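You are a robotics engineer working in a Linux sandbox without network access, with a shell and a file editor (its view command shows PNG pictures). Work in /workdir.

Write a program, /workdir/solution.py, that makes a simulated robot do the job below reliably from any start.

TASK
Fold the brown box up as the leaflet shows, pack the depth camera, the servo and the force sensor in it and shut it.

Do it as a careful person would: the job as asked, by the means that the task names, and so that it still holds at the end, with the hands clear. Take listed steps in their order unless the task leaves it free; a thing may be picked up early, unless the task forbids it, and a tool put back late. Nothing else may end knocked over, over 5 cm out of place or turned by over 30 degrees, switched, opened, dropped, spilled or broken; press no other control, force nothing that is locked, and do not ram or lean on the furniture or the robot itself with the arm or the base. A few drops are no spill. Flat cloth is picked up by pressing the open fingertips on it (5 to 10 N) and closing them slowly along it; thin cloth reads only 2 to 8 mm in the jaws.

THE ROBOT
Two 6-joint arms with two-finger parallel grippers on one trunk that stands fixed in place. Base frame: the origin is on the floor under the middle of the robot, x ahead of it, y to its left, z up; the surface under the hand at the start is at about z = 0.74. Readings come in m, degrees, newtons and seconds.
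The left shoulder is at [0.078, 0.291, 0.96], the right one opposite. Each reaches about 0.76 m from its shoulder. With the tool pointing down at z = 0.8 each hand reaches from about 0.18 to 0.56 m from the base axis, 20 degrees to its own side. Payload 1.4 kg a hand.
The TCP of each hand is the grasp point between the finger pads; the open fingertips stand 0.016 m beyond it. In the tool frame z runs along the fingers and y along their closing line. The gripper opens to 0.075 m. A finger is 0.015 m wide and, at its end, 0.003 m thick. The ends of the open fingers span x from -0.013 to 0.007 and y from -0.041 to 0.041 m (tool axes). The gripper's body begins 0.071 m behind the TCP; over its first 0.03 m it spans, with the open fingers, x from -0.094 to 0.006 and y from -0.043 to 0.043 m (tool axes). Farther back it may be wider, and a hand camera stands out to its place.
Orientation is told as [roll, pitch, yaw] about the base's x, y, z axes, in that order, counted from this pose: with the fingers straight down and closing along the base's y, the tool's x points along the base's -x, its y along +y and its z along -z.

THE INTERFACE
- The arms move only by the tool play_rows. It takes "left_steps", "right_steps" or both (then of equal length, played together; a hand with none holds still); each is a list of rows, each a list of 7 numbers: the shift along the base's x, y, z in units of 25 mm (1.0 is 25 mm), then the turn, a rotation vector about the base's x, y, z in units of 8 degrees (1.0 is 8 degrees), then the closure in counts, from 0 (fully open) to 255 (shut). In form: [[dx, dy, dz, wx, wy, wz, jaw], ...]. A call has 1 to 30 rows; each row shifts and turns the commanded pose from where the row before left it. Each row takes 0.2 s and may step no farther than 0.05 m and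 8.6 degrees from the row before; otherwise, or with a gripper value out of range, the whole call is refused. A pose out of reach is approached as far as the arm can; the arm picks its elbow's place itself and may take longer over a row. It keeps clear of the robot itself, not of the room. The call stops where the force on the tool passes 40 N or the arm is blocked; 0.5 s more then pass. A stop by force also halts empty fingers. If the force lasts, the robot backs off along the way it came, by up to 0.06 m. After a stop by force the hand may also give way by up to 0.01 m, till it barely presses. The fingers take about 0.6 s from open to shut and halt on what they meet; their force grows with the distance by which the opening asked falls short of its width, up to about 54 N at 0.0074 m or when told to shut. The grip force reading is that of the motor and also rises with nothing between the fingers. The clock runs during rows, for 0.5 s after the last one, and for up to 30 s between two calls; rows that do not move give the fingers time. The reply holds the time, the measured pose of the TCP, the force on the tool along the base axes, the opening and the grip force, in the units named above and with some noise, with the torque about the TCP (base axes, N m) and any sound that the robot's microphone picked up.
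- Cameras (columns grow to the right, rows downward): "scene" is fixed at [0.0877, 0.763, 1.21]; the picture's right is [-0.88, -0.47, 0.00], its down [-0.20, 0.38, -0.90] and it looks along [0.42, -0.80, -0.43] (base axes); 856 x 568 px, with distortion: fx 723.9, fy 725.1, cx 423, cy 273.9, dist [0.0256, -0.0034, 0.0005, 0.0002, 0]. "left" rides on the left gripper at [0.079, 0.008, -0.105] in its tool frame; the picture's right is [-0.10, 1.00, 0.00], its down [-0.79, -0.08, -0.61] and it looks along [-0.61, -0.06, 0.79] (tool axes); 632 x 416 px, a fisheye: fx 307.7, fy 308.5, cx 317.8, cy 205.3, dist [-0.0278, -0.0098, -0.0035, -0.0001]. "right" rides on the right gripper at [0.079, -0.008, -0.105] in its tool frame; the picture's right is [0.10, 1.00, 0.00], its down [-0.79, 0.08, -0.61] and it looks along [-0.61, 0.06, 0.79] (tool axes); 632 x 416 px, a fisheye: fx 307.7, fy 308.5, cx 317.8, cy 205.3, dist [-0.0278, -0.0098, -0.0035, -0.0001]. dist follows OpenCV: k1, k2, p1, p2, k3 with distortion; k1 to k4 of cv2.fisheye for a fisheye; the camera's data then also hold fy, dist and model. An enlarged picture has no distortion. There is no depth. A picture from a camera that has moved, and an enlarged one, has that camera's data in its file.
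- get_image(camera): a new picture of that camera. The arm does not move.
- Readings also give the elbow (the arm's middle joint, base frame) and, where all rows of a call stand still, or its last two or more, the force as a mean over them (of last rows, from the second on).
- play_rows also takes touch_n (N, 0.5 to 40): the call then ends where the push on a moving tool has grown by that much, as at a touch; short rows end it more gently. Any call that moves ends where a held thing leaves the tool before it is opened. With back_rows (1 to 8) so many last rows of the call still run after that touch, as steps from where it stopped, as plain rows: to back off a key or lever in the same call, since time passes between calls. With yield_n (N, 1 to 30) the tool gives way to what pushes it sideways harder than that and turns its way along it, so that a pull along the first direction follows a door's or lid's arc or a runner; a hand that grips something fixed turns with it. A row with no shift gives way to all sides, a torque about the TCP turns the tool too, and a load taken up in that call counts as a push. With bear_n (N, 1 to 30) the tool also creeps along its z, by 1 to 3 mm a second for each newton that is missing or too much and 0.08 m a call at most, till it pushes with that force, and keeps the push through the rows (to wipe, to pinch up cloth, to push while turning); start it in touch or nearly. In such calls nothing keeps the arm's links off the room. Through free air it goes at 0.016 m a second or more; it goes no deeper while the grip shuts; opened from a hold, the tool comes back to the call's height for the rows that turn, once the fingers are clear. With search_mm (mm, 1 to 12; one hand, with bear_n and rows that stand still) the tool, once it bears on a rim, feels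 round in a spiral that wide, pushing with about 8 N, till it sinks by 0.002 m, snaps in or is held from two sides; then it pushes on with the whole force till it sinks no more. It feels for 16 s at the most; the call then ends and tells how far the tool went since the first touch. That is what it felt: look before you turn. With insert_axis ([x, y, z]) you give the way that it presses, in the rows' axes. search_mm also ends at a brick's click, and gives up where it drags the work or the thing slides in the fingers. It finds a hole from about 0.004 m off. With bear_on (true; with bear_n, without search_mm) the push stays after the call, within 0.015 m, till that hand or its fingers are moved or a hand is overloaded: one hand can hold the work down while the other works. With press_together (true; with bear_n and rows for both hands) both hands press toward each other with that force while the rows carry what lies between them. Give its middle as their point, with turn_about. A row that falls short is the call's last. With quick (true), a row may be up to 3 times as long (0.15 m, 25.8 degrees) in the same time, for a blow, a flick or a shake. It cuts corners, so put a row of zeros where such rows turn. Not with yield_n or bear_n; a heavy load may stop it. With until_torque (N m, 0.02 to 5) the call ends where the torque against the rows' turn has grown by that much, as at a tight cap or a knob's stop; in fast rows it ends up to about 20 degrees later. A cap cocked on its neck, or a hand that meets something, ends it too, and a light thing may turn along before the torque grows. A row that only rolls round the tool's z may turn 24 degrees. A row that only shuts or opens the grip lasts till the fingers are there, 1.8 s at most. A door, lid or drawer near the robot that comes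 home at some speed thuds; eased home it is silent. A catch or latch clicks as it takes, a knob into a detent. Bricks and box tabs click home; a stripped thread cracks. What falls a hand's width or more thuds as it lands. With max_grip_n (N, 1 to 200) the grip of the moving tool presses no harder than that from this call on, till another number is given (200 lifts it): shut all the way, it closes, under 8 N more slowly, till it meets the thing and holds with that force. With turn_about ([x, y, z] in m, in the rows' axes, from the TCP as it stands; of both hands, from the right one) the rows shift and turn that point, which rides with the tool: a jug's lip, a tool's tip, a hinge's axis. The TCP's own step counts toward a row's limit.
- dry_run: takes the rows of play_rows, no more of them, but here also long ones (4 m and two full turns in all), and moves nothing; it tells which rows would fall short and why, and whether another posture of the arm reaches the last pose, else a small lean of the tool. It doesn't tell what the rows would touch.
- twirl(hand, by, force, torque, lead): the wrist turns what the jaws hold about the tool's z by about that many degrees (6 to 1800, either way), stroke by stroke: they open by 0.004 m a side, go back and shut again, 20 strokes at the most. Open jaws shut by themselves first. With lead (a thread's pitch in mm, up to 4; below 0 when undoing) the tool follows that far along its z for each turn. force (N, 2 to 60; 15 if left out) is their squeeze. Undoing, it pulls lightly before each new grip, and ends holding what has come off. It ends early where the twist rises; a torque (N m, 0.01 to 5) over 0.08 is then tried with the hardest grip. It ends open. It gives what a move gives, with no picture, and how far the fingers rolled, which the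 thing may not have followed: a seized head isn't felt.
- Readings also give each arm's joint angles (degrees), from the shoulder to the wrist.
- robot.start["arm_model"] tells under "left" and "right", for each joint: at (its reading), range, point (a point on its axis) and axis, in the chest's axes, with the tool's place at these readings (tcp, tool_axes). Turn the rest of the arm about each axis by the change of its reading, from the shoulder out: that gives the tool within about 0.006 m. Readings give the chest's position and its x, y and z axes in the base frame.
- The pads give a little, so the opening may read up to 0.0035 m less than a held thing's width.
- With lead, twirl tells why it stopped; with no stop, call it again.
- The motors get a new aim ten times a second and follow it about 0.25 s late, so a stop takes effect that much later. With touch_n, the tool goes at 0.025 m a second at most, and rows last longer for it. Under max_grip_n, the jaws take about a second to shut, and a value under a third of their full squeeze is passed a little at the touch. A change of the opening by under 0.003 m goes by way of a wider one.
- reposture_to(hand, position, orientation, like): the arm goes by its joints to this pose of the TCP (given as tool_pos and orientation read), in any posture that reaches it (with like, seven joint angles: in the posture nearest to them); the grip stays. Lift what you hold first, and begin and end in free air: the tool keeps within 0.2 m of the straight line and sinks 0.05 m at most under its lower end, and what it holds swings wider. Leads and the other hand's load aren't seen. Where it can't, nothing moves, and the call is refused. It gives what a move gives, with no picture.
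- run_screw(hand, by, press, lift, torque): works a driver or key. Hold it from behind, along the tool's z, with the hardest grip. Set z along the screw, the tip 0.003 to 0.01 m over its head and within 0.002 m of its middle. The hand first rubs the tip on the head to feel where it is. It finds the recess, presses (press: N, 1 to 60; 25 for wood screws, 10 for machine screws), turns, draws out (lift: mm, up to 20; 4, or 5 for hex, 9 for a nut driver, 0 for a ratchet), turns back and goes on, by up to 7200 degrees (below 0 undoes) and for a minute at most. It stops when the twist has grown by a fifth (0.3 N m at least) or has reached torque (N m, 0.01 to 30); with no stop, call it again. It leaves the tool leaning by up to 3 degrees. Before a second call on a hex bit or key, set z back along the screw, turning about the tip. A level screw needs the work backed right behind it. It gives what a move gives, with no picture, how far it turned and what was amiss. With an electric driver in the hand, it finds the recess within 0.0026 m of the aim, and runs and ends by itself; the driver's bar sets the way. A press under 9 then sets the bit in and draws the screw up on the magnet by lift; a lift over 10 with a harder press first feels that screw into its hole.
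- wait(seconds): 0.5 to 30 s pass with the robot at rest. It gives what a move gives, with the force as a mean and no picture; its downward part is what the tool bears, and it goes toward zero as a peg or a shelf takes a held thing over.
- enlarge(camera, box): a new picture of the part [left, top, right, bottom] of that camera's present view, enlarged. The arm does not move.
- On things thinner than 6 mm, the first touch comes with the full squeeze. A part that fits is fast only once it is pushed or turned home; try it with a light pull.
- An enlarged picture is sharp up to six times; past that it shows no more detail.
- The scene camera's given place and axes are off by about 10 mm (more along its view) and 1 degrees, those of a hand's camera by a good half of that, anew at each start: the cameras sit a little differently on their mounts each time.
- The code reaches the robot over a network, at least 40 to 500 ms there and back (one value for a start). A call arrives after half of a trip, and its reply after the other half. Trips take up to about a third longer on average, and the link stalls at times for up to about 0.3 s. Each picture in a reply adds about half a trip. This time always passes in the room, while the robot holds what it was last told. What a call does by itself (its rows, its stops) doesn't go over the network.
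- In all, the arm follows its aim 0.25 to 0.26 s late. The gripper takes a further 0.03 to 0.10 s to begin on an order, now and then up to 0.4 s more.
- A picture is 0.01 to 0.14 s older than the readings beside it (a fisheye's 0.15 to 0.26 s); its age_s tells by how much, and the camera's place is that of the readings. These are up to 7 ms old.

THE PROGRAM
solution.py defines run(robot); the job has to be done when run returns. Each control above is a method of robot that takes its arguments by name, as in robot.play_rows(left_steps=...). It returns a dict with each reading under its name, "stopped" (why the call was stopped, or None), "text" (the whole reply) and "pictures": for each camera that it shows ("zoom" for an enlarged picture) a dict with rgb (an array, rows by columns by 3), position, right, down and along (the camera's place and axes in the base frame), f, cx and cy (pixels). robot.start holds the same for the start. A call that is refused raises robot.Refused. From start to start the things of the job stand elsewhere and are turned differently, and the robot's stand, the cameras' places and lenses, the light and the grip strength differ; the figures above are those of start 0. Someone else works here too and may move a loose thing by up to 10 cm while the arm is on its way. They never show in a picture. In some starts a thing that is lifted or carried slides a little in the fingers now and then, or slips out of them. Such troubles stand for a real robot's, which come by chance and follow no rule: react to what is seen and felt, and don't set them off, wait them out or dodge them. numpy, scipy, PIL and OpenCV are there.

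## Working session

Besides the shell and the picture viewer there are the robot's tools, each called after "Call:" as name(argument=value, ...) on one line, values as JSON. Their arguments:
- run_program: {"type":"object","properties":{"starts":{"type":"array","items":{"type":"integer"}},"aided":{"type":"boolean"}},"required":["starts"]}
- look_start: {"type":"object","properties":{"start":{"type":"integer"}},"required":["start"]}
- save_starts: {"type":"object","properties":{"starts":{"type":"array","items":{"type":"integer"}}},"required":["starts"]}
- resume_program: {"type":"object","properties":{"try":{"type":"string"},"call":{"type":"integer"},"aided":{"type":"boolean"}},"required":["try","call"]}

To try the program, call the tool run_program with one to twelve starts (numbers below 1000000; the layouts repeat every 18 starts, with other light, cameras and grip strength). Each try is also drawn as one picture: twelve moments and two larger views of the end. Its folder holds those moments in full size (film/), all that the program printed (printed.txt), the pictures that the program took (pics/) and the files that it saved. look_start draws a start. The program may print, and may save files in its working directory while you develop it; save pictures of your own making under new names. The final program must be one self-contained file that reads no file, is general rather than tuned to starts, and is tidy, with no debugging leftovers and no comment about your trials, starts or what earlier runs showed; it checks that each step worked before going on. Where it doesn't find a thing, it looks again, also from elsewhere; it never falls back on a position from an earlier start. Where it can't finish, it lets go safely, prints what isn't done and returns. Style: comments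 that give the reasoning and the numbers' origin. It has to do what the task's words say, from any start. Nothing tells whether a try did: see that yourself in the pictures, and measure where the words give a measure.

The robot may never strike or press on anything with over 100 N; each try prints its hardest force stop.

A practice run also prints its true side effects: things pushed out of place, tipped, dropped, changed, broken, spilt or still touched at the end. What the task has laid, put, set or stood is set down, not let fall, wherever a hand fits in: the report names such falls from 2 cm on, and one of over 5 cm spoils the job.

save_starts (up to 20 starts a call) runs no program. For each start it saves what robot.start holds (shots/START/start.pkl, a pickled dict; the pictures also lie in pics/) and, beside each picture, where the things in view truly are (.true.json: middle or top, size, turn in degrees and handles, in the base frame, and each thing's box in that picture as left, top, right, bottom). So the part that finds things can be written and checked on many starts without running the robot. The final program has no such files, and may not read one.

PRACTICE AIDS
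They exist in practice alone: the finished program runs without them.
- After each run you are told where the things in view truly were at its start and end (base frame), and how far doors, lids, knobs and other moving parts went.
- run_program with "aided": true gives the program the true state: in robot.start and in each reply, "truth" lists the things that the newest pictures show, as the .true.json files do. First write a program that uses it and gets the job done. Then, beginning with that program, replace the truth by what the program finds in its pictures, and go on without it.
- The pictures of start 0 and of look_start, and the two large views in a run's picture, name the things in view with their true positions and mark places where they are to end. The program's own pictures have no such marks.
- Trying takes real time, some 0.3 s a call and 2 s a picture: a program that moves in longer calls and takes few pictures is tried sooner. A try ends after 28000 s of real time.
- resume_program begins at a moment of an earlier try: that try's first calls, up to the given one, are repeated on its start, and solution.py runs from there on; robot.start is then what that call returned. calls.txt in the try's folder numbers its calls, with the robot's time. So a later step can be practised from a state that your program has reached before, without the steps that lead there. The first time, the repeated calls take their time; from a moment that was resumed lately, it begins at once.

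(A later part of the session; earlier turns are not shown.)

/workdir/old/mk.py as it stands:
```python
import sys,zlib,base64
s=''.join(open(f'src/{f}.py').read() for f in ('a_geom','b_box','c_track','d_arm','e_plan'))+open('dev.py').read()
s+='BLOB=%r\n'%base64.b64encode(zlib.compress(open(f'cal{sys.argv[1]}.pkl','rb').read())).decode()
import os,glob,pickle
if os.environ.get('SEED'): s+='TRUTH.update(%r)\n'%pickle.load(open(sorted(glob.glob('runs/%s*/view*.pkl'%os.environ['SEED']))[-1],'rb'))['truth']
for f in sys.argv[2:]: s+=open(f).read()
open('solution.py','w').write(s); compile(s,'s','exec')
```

```bash
cd /workdir && cat src/e_arm.py src/f_plan.py
```

```text
# ---------------------------------------------------------------- moving
class Trouble(Exception):
    """A step could not be done."""


class OutOfReach(Trouble):
    """No posture fits a plan."""


class Aim:
    """A true pose of the TCP, the opening in mm, and the force that the hand is to exert at a point."""

    def __init__(self, p, R, gap, force=(0, 0, 0), at=None, torque=(0, 0, 0)):
        self.p, self.R, self.gap = np.asarray(p, float), R, gap
        self.force, self.torque = np.asarray(force, float), np.asarray(torque, float)
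        self.at = self.p + R[:, 2] * TIP if at is None else at

    def moved(self, by):
        return Aim(self.p + by, self.R, self.gap, self.force, self.at + by, self.torque)

    def pushing(self, force):
        return Aim(self.p, self.R, self.gap, force, self.at, self.torque)

    def slack(self, gap=None):
        """The same pose with no force, and with another opening if one is given."""
        return Aim(self.p, self.R, self.gap if gap is None else gap, at=self.at)


def tip_aim(point, R, gap, finger=None, force=(0, 0, 0), torque=(0, 0, 0)):
    """Puts at point the middle between the fingertips, or the pad's end that lies toward finger."""
    side = 0 if finger is None else np.sign(R[:, 1] @ finger)
    return Aim(point - R @ [0, side * gap / 2 * MM, TIP], R, gap, force, point, torque)


class Arm:
    STIFFNESS = np.array([300, 380, 380, 15, 11, 11])     # of the joints, N m per radian

    def __init__(self, name, eye, tracker):
        self.name, self.eye, self.tracker, self.chain = name, eye, tracker, tracker.chains[eye]
        self.side = 1 - 2 * eye
        self.lead = np.zeros(6)        # by which the command must lead the joints in free air
        self.boost = 0                 # N by which it must be told to press harder than is wanted
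        self.pressing, self.spots = False, None     # whether it bears on the box, and where it pins it

    def read(self, reply):
        name = self.name
        self.read_p = np.array(reply[name + '_tool_pos'])
        self.read_R = Rotation.from_euler('xyz', reply[name + '_orientation'], degrees=True).as_matrix() @ DOWN
        joints = np.radians(reply[name + '_joint angles'])[Chain.JOINTS]
        q = self.chain.solve(self.read_p, self.read_R, joints)
        self.q = joints if q is None else q
        self.force = np.array(reply.get(name + '_mean force', reply[name + '_contact_force']))
        self.torque = np.array(reply[name + '_ft_torque'])
        self.gap, self.grip = reply[name + '_finger_gap'] / MM, reply[name + '_finger_force']

    def resync(self):
        """After a stop the robot goes on from where the hand is."""
        self.told_p, self.told_R, self.told_q = self.read_p, self.read_R, self.q

    def pose(self, q=None):
        return self.chain.true(self.q if q is None else q, self.tracker.errors(self.eye))[:2]

    def tip(self, finger=None):
        p, R = self.pose()
        side = 0 if finger is None else np.sign(R[:, 1] @ finger)
        return p + R @ [0, side * self.gap / 2 * MM, TIP]

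    def joints(self, aim, near=None):
        return self.chain.solve(aim.p, aim.R, self.q if near is None else near, self.tracker.errors(self.eye))

    def strain(self, q, aim):
        """How far the command must lead the soft joints for the hand to exert the aim's force."""
        axes, points = self.chain.forward(q)[2:]
        return (axes * (cross(aim.at - points, aim.force) + aim.torque)).sum(1) / self.STIFFNESS

    def bearing(self, aim):
        """An aim that presses down, at the height where the hand now rests."""
        return aim.moved(Z * (self.pose()[0] - aim.p)).pushing(aim.force - Z * self.boost)

    def keep_up(self, press):
        self.boost += np.clip(0.6 * (press - self.force[2]), -5, 5)

    def rows(self, way, step, swing):
        """Rows through a way of (joint angles, opening)."""
        rows = []
        for q, gap in way:
            q = np.clip(q, *(self.chain.range + [0.005, -0.005]).T)
            p, R = self.chain.forward(q)[:2]
            shift, spin = p - self.told_p, np.degrees(rotvec(R @ self.told_R.T))
            count = int(max(norm(shift) / (step * MM), norm(spin) / swing)) + 1
            for k in range(1, count + 1):
                now = self.told_gap + (gap - self.told_gap) * k / count
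                rows.append([*shift / count / 0.025, *spin / count / 8, np.clip(255 * (1 - now / OPEN), 0, 255)])
            self.told_p, self.told_R, self.told_q, self.told_gap = p, R, q, gap
        return np.array(rows).tolist()


class Rig:
    """Both arms and their cameras."""

    def __init__(self, robot, start):
        self.robot, self.clicks, self.still = robot, 0, True
        self.shy = 0                   # mm more to keep from the trunk, if the robot balks at a way
        names = ('left', 'right')
        self.tracker = Tracker([Chain(start['arm_model'][n], start['chest position']) for n in names], [])
        self.arms = [Arm(name, eye, self.tracker) for eye, name in enumerate(names)]
        self.take(start)
        for arm in self.arms:
            arm.resync()
            arm.told_gap = OPEN
            picture = start['pictures'][arm.name]
            axes = Rotation.from_matrix(np.transpose([picture[k] for k in ('right', 'down', 'along')]))
            self.tracker.mounts.append((arm.read_R.T @ (picture['position'] - arm.read_p),
                                        arm.read_R.T @ axes.as_matrix()))

    def take(self, reply):
        for arm in self.arms:
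            arm.read(reply)
        self.clicks += reply.get('text', '').count('click')
        return reply

    def wait(self, seconds):
        self.take(self.robot.wait(seconds=seconds))
        self.still = True

    def rest(self):
        """The arm creeps on for a second after its last row, and a picture is 0.2 s old."""
        if not self.still:
            self.wait(0.5)

    def play(self, ways, step=40, swing=8, **options):
        """Plays ways of joint angles for one or both arms. False if it was cut short."""
        rows = {arm: arm.rows(way, step, swing) for arm, way in ways.items()}
        count, self.still = max(map(len, rows.values())), False
        for own in rows.values():
            own += [[0] * 6 + own[-1][6:]] * (count - len(own))
        for first in range(0, count, 30):
            steps = {arm.name + '_steps': own[first:first + 30] for arm, own in rows.items()}
            reply = self.take(self.robot.play_rows(**steps, **options))
            if reply['stopped'] or 'out of reach' in reply['text']:
                for arm in ways:
                    arm.resync()
                self.shy = min(self.shy + 4 * ("robot's body" in reply['text']), 12)
                return False
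        return True

    def way(self, arm, aims):
        way, q = [], arm.q
        for aim in aims:
            q = arm.joints(aim, q)
            if arm.chain.margin(q) < -5:
                raise OutOfReach(f'the {arm.name} arm cannot reach its place')
            way.append((q + arm.strain(q, aim) + arm.lead, aim.gap))
        return way

    def move(self, arm, *aims, **options):
        return self.play({arm: self.way(arm, aims)}, **options)

    def settle(self, arm, aim, within=1.5):
        """In free air: makes up for the joints' friction. A full correction would overshoot."""
        q = loose_joints(arm, aim, arm.q)
        for _ in range(3):
            self.rest()
            arm.lead = arm.lead + 0.7 * (arm.told_q - arm.q - arm.lead)
            if norm(arm.pose()[0] - aim.p) < within * MM:
                break
            self.play({arm: [(q + arm.lead, aim.gap)]})

    def jaws(self, arm, gap, **options):
        self.play({arm: [(arm.told_q, gap)]}, **options)

    def bear(self, arm, aim):
        """Presses down with the aim's force on whatever the fingertips meet there. Slack in the
        joints makes the height uncertain, so it is taken from the readings, as is the force.
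        The fingertips must have met it before the force is put on, or they would slide off their place."""
        press, arm.boost, height = -aim.force[2], 0, np.inf
        for depth in (2, 5, 8, 11):
            self.move(arm, aim.slack().moved(-Z * depth * MM), step=12)
            sunk, height = height - arm.pose()[0][2], arm.pose()[0][2]
            if arm.force[2] > 5 or (sunk < 1.5 * MM and depth > 5):
                break
        for _ in range(4):
            height = arm.pose()[0][2]
            self.move(arm, arm.bearing(aim), step=8)
            if height - arm.pose()[0][2] < 2 * MM:
                arm.keep_up(press)
            if arm.force[2] > 0.85 * press:
                break

    def picture(self, arm):
        return self.robot.get_image(camera=arm.name)['pictures'][arm.name]


# ---------------------------------------------------------------- choosing postures
def hand_distance(p, R, gap, points):
    """About how far (mm) points are from a hand. Its shape is taken from pictures of it."""
    x, y, z = ((points - p) @ R).T / MM
    back = TIP / MM - z                                  # counted from the fingertips
    beside = np.abs(y) - gap / 2                         # counted from the pads
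    thick = np.interp(back, [0, 35, 52, 66], [3.5, 12, 22, 33])
    finger = np.max([-back, back - 88, x - 6, (-6 - back - x) * 0.7, -88 - x, -beside, (beside - thick) * 0.9], 0)
    rail = np.max([80 - back, back - 108, x - 6, -94 - x, np.abs(y) - 46], 0)
    motor = np.max([100 - back, back - 230, np.hypot(x + 46, y) - 32], 0)
    camera = np.max([np.abs(back - 148) - 17, x - 104, -40 - x, np.abs(y) - 20], 0)
    return np.min([finger, rail, motor, camera], 0)


def hand_corners(p, R, gap):
    """The corners of a hand that can come lowest, other than the fingertips."""
    corners = [(x, s * y, 16 - back) for s in (1, -1) for x, y, back in (
        (6, gap / 2 + 33, 66), (-85, gap / 2 + 33, 66), (-50, gap / 2 + 15, 45), (104, 20, 148), (90, 20, 131))]
    return p + np.array(corners) * MM @ R.T


def facing(closing, camera=1, roll=0.0, pitch=0.0):
    """Tool axes: fingers down and closing along the level way closing, the camera to its left
    (1) or right (-1). pitch leans the hand toward its camera, roll then leans it toward closing."""
    x = camera * cross(Z, closing)
    R = np.transpose([x, cross(-Z, x), -Z])
    return turn(cross(Z, closing), roll) @ turn(cross(Z, x), pitch) @ R


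def home_joints(arm, aim):
    """A first guess of the joint angles for an aim."""
    reach = aim.p - 0.17 * aim.R[:, 2] - 0.044 * aim.R[:, 0] - arm.chain.point[0]
    heading = np.arctan2(reach[1], reach[0])
    x = rot(-Z * heading) @ aim.R[:, 0]
    return np.array([-heading, 0.7, 1.1, 1.0, 1.57, np.arctan2(-x[1], -x[0] - 0.5 * x[2])])


def arm_balls(arm, q):
    """Balls (middles, radii) that hold a hand, its camera and its forearm."""
    p, R, _, joints = arm.chain.forward(q)
    hand = np.array([(0, 8, 10), (-15, 35, 39), (-44, 90, 56), (-44, 150, 60), (88, 148, 22)]) * MM
    middles = [p + R @ [x, 0, TIP - back] for x, back, _ in hand] + [joints[4]]
    middles += [joints[3] + (joints[2] - joints[3]) * part for part in (0, 0.3, 0.6, 1)]
    return np.array(middles), np.r_[hand[:, 2], 0.058, 0.072, 0.05, 0.06, 0.06]


def apart(balls, others):
    return (norm(balls[0][:, None] - others[0]) - balls[1][:, None] - others[1]).min(initial=1) / MM


def off_trunk(p, R):
    """By how much (mm) the wrist and the camera keep out of the space that the robot guards round its trunk."""
    wrist, camera = p + R @ [-0.044, 0, -0.169], p + R @ [0.088, 0, -0.132]
    return min(wrist[0] - np.interp(wrist[2], [0.96, 1], [0.25, 0.19]), camera[0] - 0.16) / MM


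def box_points(shape, skip=()):
    use = ~np.isin(EDGE_PANEL, [PANELS[name].index for name in skip if name in PANELS])
    return np.einsum('nij,nj->ni', shape.R[EDGE_PANEL[use]], EDGE_AT[use]) + shape.t[EDGE_PANEL[use]]


def thing_points(name, place):
    """Points round the top of a thing that lies at place (x, y, yaw)."""
    long, wide = THINGS[name][0]
    rim = ring(long) if long == wide else np.clip(ring(60), [-long * MM, -wide * MM], [long * MM, wide * MM])
    return np.c_[rim, np.full(len(rim), 0.02)] @ rot(Z * place[2]).T + [*place[:2], TABLE]


class Crease:
    """Axes at a panel's crease, fixed to its parent: out from the crease, along it, and up."""

    def __init__(self, shape, name):
        panel = PANELS[name]
        R, t = shape.R[panel.parent.index], shape.t[panel.parent.index]
        self.at, self.out, self.up = R @ panel.at + t, R @ panel.out, R[:, 2]
        self.axis = R @ panel.axis
        self.angle, self.length = shape.angle[panel.index], panel.length

    def point(self, out, up, along=0.0):
        return self.at + (out * self.out + up * self.up + along * self.axis) * MM


def sind(degrees):
    return np.sin(np.radians(degrees))


def cosd(degrees):
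    return np.cos(np.radians(degrees))


def loose_joints(arm, aim, near=None):
    """Joint angles for a pose in passing: where it is out of reach, the hand leans toward the arm's foot."""
    tip = aim.p + aim.R[:, 2] * TIP
    about = unit(cross(Z, arm.chain.point[0] - tip))
    for lean in range(0, 70, 5):
        R = turn(about, lean) @ aim.R
        eased = Aim(tip - R[:, 2] * TIP, R, aim.gap)
        q = arm.joints(eased, home_joints(arm, eased) if near is None else near)
        if q is not None and q[2] > 0.6 and q[3] < arm.chain.range[3, 1] - 0.04:
            return np.clip(q, *(arm.chain.range + [0.03, -0.03]).T)
    raise Trouble(f'the {arm.name} arm cannot reach its place')


def joint_line(stops, gap):
    """A way straight through postures, in steps of 7 degrees at the most."""
    way = []
    for a, b in zip(stops, stops[1:]):
        way += [(q, gap) for q in np.linspace(a, b, int(np.abs(b - a).max() / 0.12) + 2)[1:]]
    return way


def leaning(arm, point, yaw, lean):
    """Tool axes for a hand over point: turned by yaw from its easiest bearing, and leaning toward its arm's foot."""
    home = unit((arm.chain.point[0] - point) * [1, 1, 0])
    return turn(cross(Z, home), lean) @ turn(Z, yaw) @ facing(cross(home, Z))


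NO_BALLS = np.zeros((0, 3)), np.zeros(0)


class Action:
    """A plan with the arm and the settings that were chosen for it."""

    def __init__(self, arm, plan, settings, postures):
        self.arm, self.plan, self.settings, self.postures = arm, plan, settings, postures

    def aims(self, box):
        return self.plan(box, *self.settings)

    def balls(self):
        middles, radii = zip(*[arm_balls(self.arm, q) for q in self.postures])
        return np.vstack(middles), np.hstack(radii)
```

```bash
cd /workdir && cat src/g_work.py dev.py mk.py ed.py sm lg
```

```text
# ---------------------------------------------------------------- getting about
class Worker(Rig):
    """The robot, with what it knows of the table: it looks, and takes its hands to their work."""

    def __init__(self, robot, start):
        super().__init__(robot, start)
        self.casts = {}
        self.leaflet, self.edge = np.zeros((0, 3)), None
        self.things = {}               # name: x, y, yaw as last seen

    @property
    def box(self):
        return self.tracker.shape()

    def angle(self, name):
        return self.box.angle[PANELS[name].index]

    def other(self, arm):
        return self.arms[1 - arm.eye]

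    def on_table(self, points):
        """How far (mm) points lie behind the table's edge."""
        return (points[..., :2] @ self.edge[0] - self.edge[1]) / MM

    # ---- looking

    def view(self, arm):
        self.rest()
        return View(arm.eye, self.picture(arm), arm.q, self.casts[arm.eye])

    def tour(self, poses, middle=(0, 0)):
        """Pictures from poses (x, y, z, yaw, lean) of the left hand and the mirrored ones of the right."""
        shots = []
        for x, y, z, yaw, lean in poses:
            aims = [Aim([middle[0] + x, middle[1] + y * arm.side, z],
                        turn(X, -lean * arm.side) @ turn(Z, yaw * arm.side) @ DOWN, OPEN) for arm in self.arms]
            self.play({arm: joint_line([arm.q, loose_joints(arm, aim)], OPEN) for arm, aim in zip(self.arms, aims)})
            self.wait(0.7)
            shots += [(arm.eye, self.picture(arm), arm.q) for arm in self.arms]
        return shots

    def overview(self):
        """Views of the whole table from high above it."""
        shots = self.tour([(0.32, 0.24, 1.02, 0, 0), (0.34, 0.27, 1.0, 80, 0), (0.4, 0.24, 1.0, -45, 0),
                           (0.4, 0.18, 0.98, -90, 0)])
        for eye in (0, 1):
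            self.casts.setdefault(eye, tint([shot[1] for shot in shots[eye::2]]))
        return [View(*shot, self.casts[shot[0]]) for shot in shots]

    def locate_box(self, views):
        tracker = self.tracker
        place = Map(tracker, views, cell=6 * MM).find_box(tracker.x[tracker.BOX])
        if place is None:
            raise Trouble('the box is not to be seen')
        tracker.x[tracker.PLACE] = place
        tracker.loosen()

    def survey(self):
        """Finds all that is on the table. The flat blank serves as a target to calibrate the arms on."""
        views = self.overview()
        self.locate_box(views)
        middle = np.clip(self.box.point('base', [0, 55, 0])[:2], [0.38, -0.1], [0.48, 0.1])
        low = [(-0.03, 0.15, 0.9, -90, 20), (-0.06, 0.13, 0.84, -10, 30), (-0.05, 0.19, 0.86, 70, 0), (-0.06, 0.2, 0.95, 0, 0)]
        views += [View(*shot, self.casts[shot[0]]) for shot in self.tour(low, middle)]
        for eye in (0, 1):
            self.tracker.see_fingers(views[eye::2])
        if sum(self.tracker.follow(view) for view in views) < len(views) / 2:
            raise Trouble('the blank does not look as it should')
        table = Map(self.tracker, views)
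        self.leaflet, self.edge = table.find_leaflet(), table.find_edge()
        self.note_things(table)

    def note_things(self, table):
        table.allowed = self.on_table(table.places) > 10
        places = {name: table.find_thing(name) for name in THINGS}
        self.things = {name: place for name, place in places.items() if place is not None}

    def look_round(self):
        """Finds the box and the things anew, after something was not as expected."""
        self.park(*self.arms)
        views = self.overview()
        self.locate_box(views)
        for name in list(PANELS)[1:]:
            if self.angle(name) > 5 and name not in ('top', *self.tracker.fixed):
                self.tracker.guess(name, self.angle(name), max(8, self.tracker.spread(name)))
        if not self.tracker.follow(*views[::-1]):
            raise Trouble('the box does not look as it should')
        self.note_things(Map(self.tracker, views))

    def look(self, arm, guesses=(), views=()):
        """Brings the box up to date from where a hand is, or from views that it has just taken.
        guesses: (crease, its likely angle, give or take)."""
        for guess in guesses:
            self.tracker.guess(*guess)
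        self.tracker.loosen()
        if not self.tracker.follow(*views or [self.view(arm)]):
            raise Trouble('the box is not as it was expected')

    # ---- finding room

    def obstacles(self, touched=()):
        """Points on all that stands up from the table, but for what is to be touched."""
        box = box_points(self.box, touched)
        things = [thing_points(name, place) for name, place in self.things.items() if name not in touched]
        return np.vstack([box[box[:, 2] > TABLE + 8 * MM], self.leaflet, *things])

    def clearance(self, arm, q, gap, points, balls):
        """The least room (mm) that a posture leaves to points, to balls, to the table and to the trunk."""
        p, R = arm.pose(q)
        own = arm_balls(arm, q)
        return min(hand_distance(p, R, gap, points).min(initial=99), apart((own[0][5:], own[1][5:]), (points, 0)) + 10,
                   (hand_corners(p, R, gap)[:, 2].min() - TABLE) / MM - CARD, apart(own, balls) - 3,
                   2 * (off_trunk(*arm.chain.forward(q)[:2]) - self.shy))

    @staticmethod
    def postures(arm, aims):
        """Joint angles for the aims, or None if a joint would come within 2 degrees of its limit."""
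        postures = [home_joints(arm, aims[0])]
        for aim in aims:
            postures.append(arm.joints(aim, postures[-1]))
            if arm.chain.ease(postures[-1]) < 2 or arm.chain.margin(postures[-1] + arm.strain(postures[-1], aim)) < 1:
                return None
        return postures[1:]

    def choose(self, plan, options, touched=(), busy=NO_BALLS):
        """The best of options (cost, arm, settings) for plan(box, *settings), which gives aims.
        Joints near their limits and less than 10 mm of room add to the cost."""
        box, points, best = self.box, self.obstacles(touched), (40, None)
        for cost, arm, settings in sorted(options, key=lambda option: option[0]):
            if cost >= best[0]:
                break
            aims = plan(box, *settings)
            aims = aims[:-1:len(aims) // 8 + 1] + aims[-1:]
            postures = self.postures(arm, aims)
            if postures:
                margin = min(map(arm.chain.ease, postures))
                room = min(self.clearance(arm, q, aim.gap, points, busy) for q, aim in zip(postures, aims))
                cost += 0.6 * max(0, 12 - margin) + 1.5 * max(0, 10 - room)
                if cost < best[0]:
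                    best = cost, Action(arm, plan, settings, postures)
                    self.rated = cost, margin, room
        if best[1] is None:
            raise OutOfReach('no posture reaches the work')
        return best[1]

    def route(self, arm, aim):
        """The shortest of a few ways to an aim that keeps clear of everything."""
        here, goal = Aim(*arm.pose(), aim.gap), loose_joints(arm, aim)
        points, balls = self.obstacles(), arm_balls(self.other(arm), self.other(arm).q)
        stops = [[]]
        for height in (0.83, 0.88, 0.97):
            ups = [loose_joints(arm, end.moved(Z * max(0, height - end.p[2]) * part), q)
                   for end, q, part in ((here, arm.q, 0.5), (here, arm.q, 1), (aim, goal, 1), (aim, goal, 0.5))]
            aside = loose_joints(arm, self.parking(arm))
            stops += [ups, ups[:2] + [np.r_[aside[:5], q[5]] for q in (arm.q, goal)] + ups[2:]]

        def room(q):
            return min(self.clearance(arm, q, aim.gap, points, balls), (arm.pose(q)[0][2] - TIP - TABLE) / MM)

        def cost(way):
            return len(way) + 8 * max(0, enough - min(room(q) for q, _ in way))

        enough = min(10, room(arm.q) - 1, room(goal) - 1)
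        return min((joint_line([arm.q, *between, goal], aim.gap) for between in stops), key=cost)

    def travel(self, arm, aim):
        self.ease_off(arm)
        arm.lead = np.zeros(6)
        if not self.play({arm: self.route(arm, aim)}):
            raise Trouble(f'the {arm.name} arm was held up on its way')

    def ease_off(self, arm):
        """Takes a pressing hand off the box without dragging it."""
        if arm.pressing:
            arm.pressing, arm.spots = False, None
            here = Aim(*arm.pose(), arm.told_gap)
            self.play({arm: [(arm.q, here.gap), (loose_joints(arm, here.moved(Z * 0.03), arm.q), here.gap)]}, step=15)

    @staticmethod
    def parking(arm):
        return Aim([0.25, 0.42 * arm.side, 0.98], DOWN, OPEN)

    def park(self, *arms):
        for arm in arms:
            if norm(arm.pose()[0] - self.parking(arm).p) > 0.04:
                self.travel(arm, self.parking(arm).slack(arm.told_gap))

    def begin(self, action):
        """Takes the hand to the action's first aim, looks at the box from there, and gives the aims
        for the box as seen: what is left of the arm's errors is the same in the look and in the work."""
        arm = action.arm
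        for _ in range(2):
            first = action.aims(self.box)[0]
            self.travel(arm, first)
            self.look(arm)
            aims = action.aims(self.box)
            if norm(aims[0].p - first.p) < 0.015:
                self.settle(arm, aims[0])
                return aims
        raise Trouble('the box was moved')

    def alone(self, plan, options, touched=()):
        """Chooses and begins an action that needs only one hand."""
        action = self.choose(plan, options, touched)
        self.park(self.other(action.arm))
        return action, self.begin(action)

    def hold_down(self, action, spots, press):
        """The other hand pins the box to the table at one of spots, out of the action's way."""
        arm, busy = self.other(action.arm), action.balls()
        if arm.pressing and arm.spots == spots and apart(arm_balls(arm, arm.q), busy) > 15:
            return
        self.park(action.arm)

        def plan(box, spot, yaw, lean):
            at = box.point(spot[0], [*spot[1:], CARD])
            aim = tip_aim(at, leaning(arm, at, yaw, lean), 0, force=-press * Z)
            return [aim.slack().moved(Z * 0.05), aim]

        options = [(0.1 * lean + 0.01 * abs(yaw) + rank, arm, (spot, yaw, lean))
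                   for rank, spot in enumerate(spots) for yaw in (0, 45, -45, 90, -90) for lean in (0, 15, 25)]
        aim = self.begin(self.choose(plan, options, [spot[0] for spot in spots], (busy[0], busy[1] + 0.008)))[1]
        self.bear(arm, aim)
        arm.pressing, arm.spots = True, spots

# ======== development helpers (not part of the final program)
import pickle,zlib,base64,sys,time,traceback
LOG=open('log.txt','w'); TRUTH={}; DEV=dict(clock=0,n=0,job=None)
NAMES={'front wall':'front','wall top':'top','inner wall':'inner','back wall':'back','lid':'lid','lid flap':'flap'}
for _s,_n in ((1,'right'),(-1,'left')):
    for _a,_b in (('side','side'),('front ear','front ear'),('back ear','back ear'),('lid wing','wing')): NAMES[_n+' '+_a]=(_b,_s)
def _r(x):
    if isinstance(x,(float,np.floating)): return '%g'%round(float(x),1)
    if isinstance(x,(tuple,list,np.ndarray)): return '['+' '.join(_r(y) for y in x)+']'
    return getattr(x,'name',None) or ('f' if callable(x) else str(x))
def log(*a): print('%4d'%DEV['clock'],*[_r(x) for x in a],file=LOG,flush=True)
def tag(n): return n[:2] if isinstance(n,str) else ''.join(w[0] for w in n[0].split())+'+-'[n[1]<0]
def wrap(cls,name):
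    def deco(f):
        old=getattr(cls,name); setattr(cls,name,lambda self,*a,**k:f(old,self,*a,**k))
    return deco
def true_angles(): return ' '.join('%s=%.0f'%(tag(n),TRUTH[k]['now']) for k,n in NAMES.items() if k in TRUTH and abs(TRUTH[k]['now']-TRUTH[k].get('was',0))>1.5)
@wrap(Rig,'take')
def _(old,self,reply):
    for t in TRUTH.values(): t['old']=1; t['was']=t.get('now')
    for t in reply.get('truth',[]):
        k=t['name'].replace('brown box ',''); TRUTH[k]=dict(t,old=0,was=TRUTH.get(k,{}).get('now',0))
    if 'clock' not in reply: return reply
    DEV['clock']=reply['clock']; DEV['reply']=reply
    extra=[l[:200] for l in reply.get('text','').split('\n') if l and not l.startswith(('left_','right_','clock','chest','stops so far','stopped in','left joints allow','right joints allow','picture'))]
    if reply.get('stopped') or (extra and not reply.get('pictures')): log('TEXT',reply.get('stopped'),extra)
    return old(self,reply)
@wrap(Rig,'play')
def _(old,self,ways,*a,**k):
    r=old(self,ways,*a,**k); f=sys._getframe(2)
    while f.f_code.co_name in('move','jaws','<lambda>','_'): f=f.f_back
    log('   .',f.f_code.co_name,*[x for m in ways for x in (m.name[0],self.box.local(m.tip()).round(),m.force.round(),'g',m.gap,round(m.grip))],true_angles()); return r
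@wrap(Rig,'picture')
def _(old,self,arm):
    reply=self.take(self.robot.get_image(camera=arm.name)); P=reply['pictures'][arm.name]; DEV['n']+=1; P['n']=DEV['n']; return P
@wrap(View,'__init__')
def _(old,self,*a): old(self,*a); self.args=a
@wrap(Tracker,'follow')
def _(old,self,*views):
    view=views[-1]; x,cov=self.x.copy(),self.cov.copy(); ok=old(self,*views); y=self.x if ok else view.last[0]; n=view.args[1]['n']; S=Shape(y[self.BOX])
    pickle.dump(dict(args=view.args,more=[v.args for v in views[:-1]],x=x,cov=cov,truth=TRUTH),open('view%03d.pkl'%n,'wb')); s=''
    for k,nm in NAMES.items():
        a=S.angle[PANELS[nm].index]; t=TRUTH.get(k); c=self.crease(nm); off=t and not t['old'] and abs(t['now']-a)>3
        if off or np.sqrt(cov[c,c])>.06 or abs(y[c]-x[c])>.04: s+=' %s=%.0f'%(tag(nm),a)+('/%.0f%s'%(t['now'],'?'*t['old']+'!'*bool(off)) if t else '')
    b=TRUTH.get('brown box'); e=np.r_[(y[self.PLACE][:2]-b['centre'][:2])*1e3,(np.degrees(y[self.PLACE][2])-b['yaw']+180)%360-180].round() if b else ''
    log('  look',n,'LR'[view.eye],','.join('%d/%d'%(v.last[2][v.last[3]].sum(),v.last[3].sum()) for v in views)+('' if ok else ' FAIL'),(y[self.PLACE]*[1e3,1e3,57.3]).round(),e,s); return ok
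@wrap(Map,'find_thing')
def _(old,self,name):
    p=old(self,name); t=TRUTH.get(name)
    if len(self.views)==1: pickle.dump(dict(args=self.views[0].args,x=DEV['job'].tracker.x,cov=DEV['job'].tracker.cov,truth=TRUTH),open('view%03d.pkl'%self.views[0].args[1]['n'],'wb'))
    log('  thing',DEV['n'],name,'%.2f'%self.score,None if p is None else (p*[1e3,1e3,57.3]).round(),'' if p is None or not t else np.r_[(p[:2]-t['centre'][:2])*1e3,(np.degrees(p[2])-t['yaw']+90)%180-90].round()); return p
@wrap(Worker,'choose')
def _(old,self,plan,*a,**k):
    t=time.process_time(); r=old(self,plan,*a,**k); log('  use',plan.__qualname__.split('.')[1],r.arm,r.settings,self.rated,'%.0fs'%(time.process_time()-t)); return r
for _n in 'survey drag set_aside pack bite push_ear square_side raise_front roll_over latch raise_back shut recover'.split():
    @wrap(Job,_n)
    def _(old,self,*a,**k):
        log(old.__name__.upper(),*a); save(self)
        try: return old(self,*a,**k)
        except Exception as e: log('TROUBLE',old.__name__,repr(e),[f.name for f in traceback.extract_tb(e.__traceback__) if f.name not in('_','<lambda>')][1:]); raise
KEEP='casts leaflet edge things place folding clicks'.split()
def save(job):
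    T=job.tracker; pickle.dump(dict(stage=DEV['stage'],start=DEV['start'],x=T.x,cov=T.cov,fixed=T.fixed,unhidden={e:np.packbits(m>0,axis=1) for e,m in T.unhidden.items()},job={k:getattr(job,k) for k in KEEP if hasattr(job,k)},truth=TRUTH,arms=[(a.told_gap,a.pressing,a.spots) for a in job.arms],clock=DEV['clock']),open('state_%d.pkl'%DEV['clock'],'wb'))
def experiment(job): pass
def run(robot):
    if STATE:
        D=pickle.loads(zlib.decompress(base64.b64decode(STATE))); job=Job(robot,D['start']); T=job.tracker
        T.x,T.cov,T.unhidden=D['x'],D['cov'],{e:np.float32(m if m.shape[1]>200 else np.unpackbits(m,axis=1)) for e,m in D['unhidden'].items()}; job.__dict__.update(D['job']); T.fixed=D.get('fixed',LATCHED if job.clicks else {}); TRUTH.update(D['truth'])
        job.wait(.5)
        for a,d in zip(job.arms,D['arms']): a.told_gap,a.pressing,a.spots=(*d,None)[:3]; a.resync()
        start=D['start']
    else:
        job=Job(robot,robot.start); start=dict(robot.start,pictures={k:{a:b for a,b in P.items() if a!='rgb'} for k,P in robot.start['pictures'].items()})
    DEV['job']=job; names='lay_out sides ears front_wall inner_wall wings back_wall contents lid end'.split()
    try:
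        DEV.update(stage=FIRST,start=start)
        if experiment(job): return
        for n in names[names.index(FIRST):]:
            T=job.tracker; log('STAGE',n,float(DEV['clock']))
            DEV.update(stage=n,start=start); save(job)
            if n==LAST: break
            getattr(job,n)()
            if n=='lay_out': log('PLACE',job.place*[1e3,1e3,57.3],'edge',job.edge[0]*100,job.edge[1]*1e3)
        if LAST=='end': job.let_go(); job.park(*job.arms); log('DONE')
    except Exception as e: log('EXC',getattr(job,'undone',''),repr(e),['%s:%d'%(f.name,f.lineno) for f in traceback.extract_tb(e.__traceback__) if f.name not in('_','<lambda>')][-4:])
# mk.py final | mk.py [LAST] | mk.py LAST RUN_startN FIRST   (dev build; stops before stage LAST; resumes from saved state)
import sys,zlib,base64,glob,pickle,os
s=''.join(open(f).read() for f in sorted(glob.glob('src/*.py'))); a=sys.argv[1:]
if a[:1]!=['final']:
    st=None
    if len(a)>1:
        raw=open(f'runs/{a[1]}/state_{a[2]}.pkl','rb').read(); st=base64.b64encode(zlib.compress(raw)).decode(); c=pickle.loads(raw)['clock']
        print('resume call',[l.split()[0] for l in open(f'runs/{a[1]}/calls.txt') if l[0].isdigit() and float(l.split()[1])<=c+.12][-1])
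    s+=open('dev.py').read()+'STATE,FIRST,LAST=%r,%r,%r\n'%(st,pickle.loads(raw).get('stage',a[2]) if st else 'lay_out',a[0] if a else 'end')
    if os.environ.get('X'): s+=open(os.environ['X']).read()
open('solution.py','w').write(s); compile(s,'s','exec')
def _p(f):
    f=f if '.' in f else f+'.py'
    return '/workdir/'+(f if f.startswith(('dev','fake','off')) else 'src/'+f)
def rep(f,a,b,n=1):
    p=_p(f); s=open(p).read(); assert s.count(a)>=1,(f,a); assert n==0 or s.count(a)==n,(f,a,s.count(a)); open(p,'w').write(s.replace(a,b))
def between(f,a,b,new):
    p=_p(f); s=open(p).read(); i=s.index(a); j=s.index(b,i+1) if b else len(s); open(p,'w').write(s[:i]+new+s[j:])
#!/usr/bin/env python3
# sm RUN : one compact line per action (last look of it), troubles
import sys,glob,re,os
for f in sorted(glob.glob(f'/workdir/runs/{sys.argv[1]}*/log.txt')):
    out=[];cur=None
    for l in open(f):
        w=l.split(); t=w[0]
        if not t.isdigit() or int(t)<int(os.environ.get('FROM',0)): continue
        if w[1] in('TROUBLE','EXC','DONE'): out.append('\n  '+' '.join(w)[:150]+'\n'); cur=None
        elif w[1]=='TEXT':
            m=re.search(r'limit at (\d+) N|click|held thing|out of reach|meet|leant|blocked|thud|touch',l); out.append('<%s %s>'%(t,m.group(0) if m else l[10:90]))
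        elif w[1].isupper() and w[1] not in('STAGE','PLACE'): out.append('| '+t+' '+w[1].lower()+''.join(x.strip('[]')[:2] for x in w[2:] if not x.isdigit() or len(x)<3)); out.append(''); cur=len(out)-1
        elif w[1]=='look' and cur is not None:
            a=[x for x in w[3:] if '=' in x and (x.endswith('!') or abs(float(re.split('[=/]',x)[1]))>4 or x[:2] in('s+','s-'))]
            def big(x):
                k,v=re.split('[=/]',x)[:2]; ch=abs(float(v)-last.get(k,0))>2.5; last[k]=float(v); return ch or x.endswith('!')
            if 'last' not in dir() or last.get('f')!=f: last={'f':f}
            a=[x for x in a if big(x)]
            if a: out[cur]=' '.join(a)
    print('==',f.split('/')[-2],' '.join(x for x in out if x))
#!/bin/bash
# lg RUN [lines] [width]   (V=1 shows play lines; FROM=clock)
for f in /workdir/runs/$1*/log.txt; do echo "== $f" | sed 's/.*runs.//'; awk -v a=${FROM:-0} -v b=${TO:-99999} '$1>=a && $1<=b' $f | if [ -n "$V" ]; then cat; else grep -v '   \.'; fi | cut -c1-${3:-170} | head -${2:-45}; done
```

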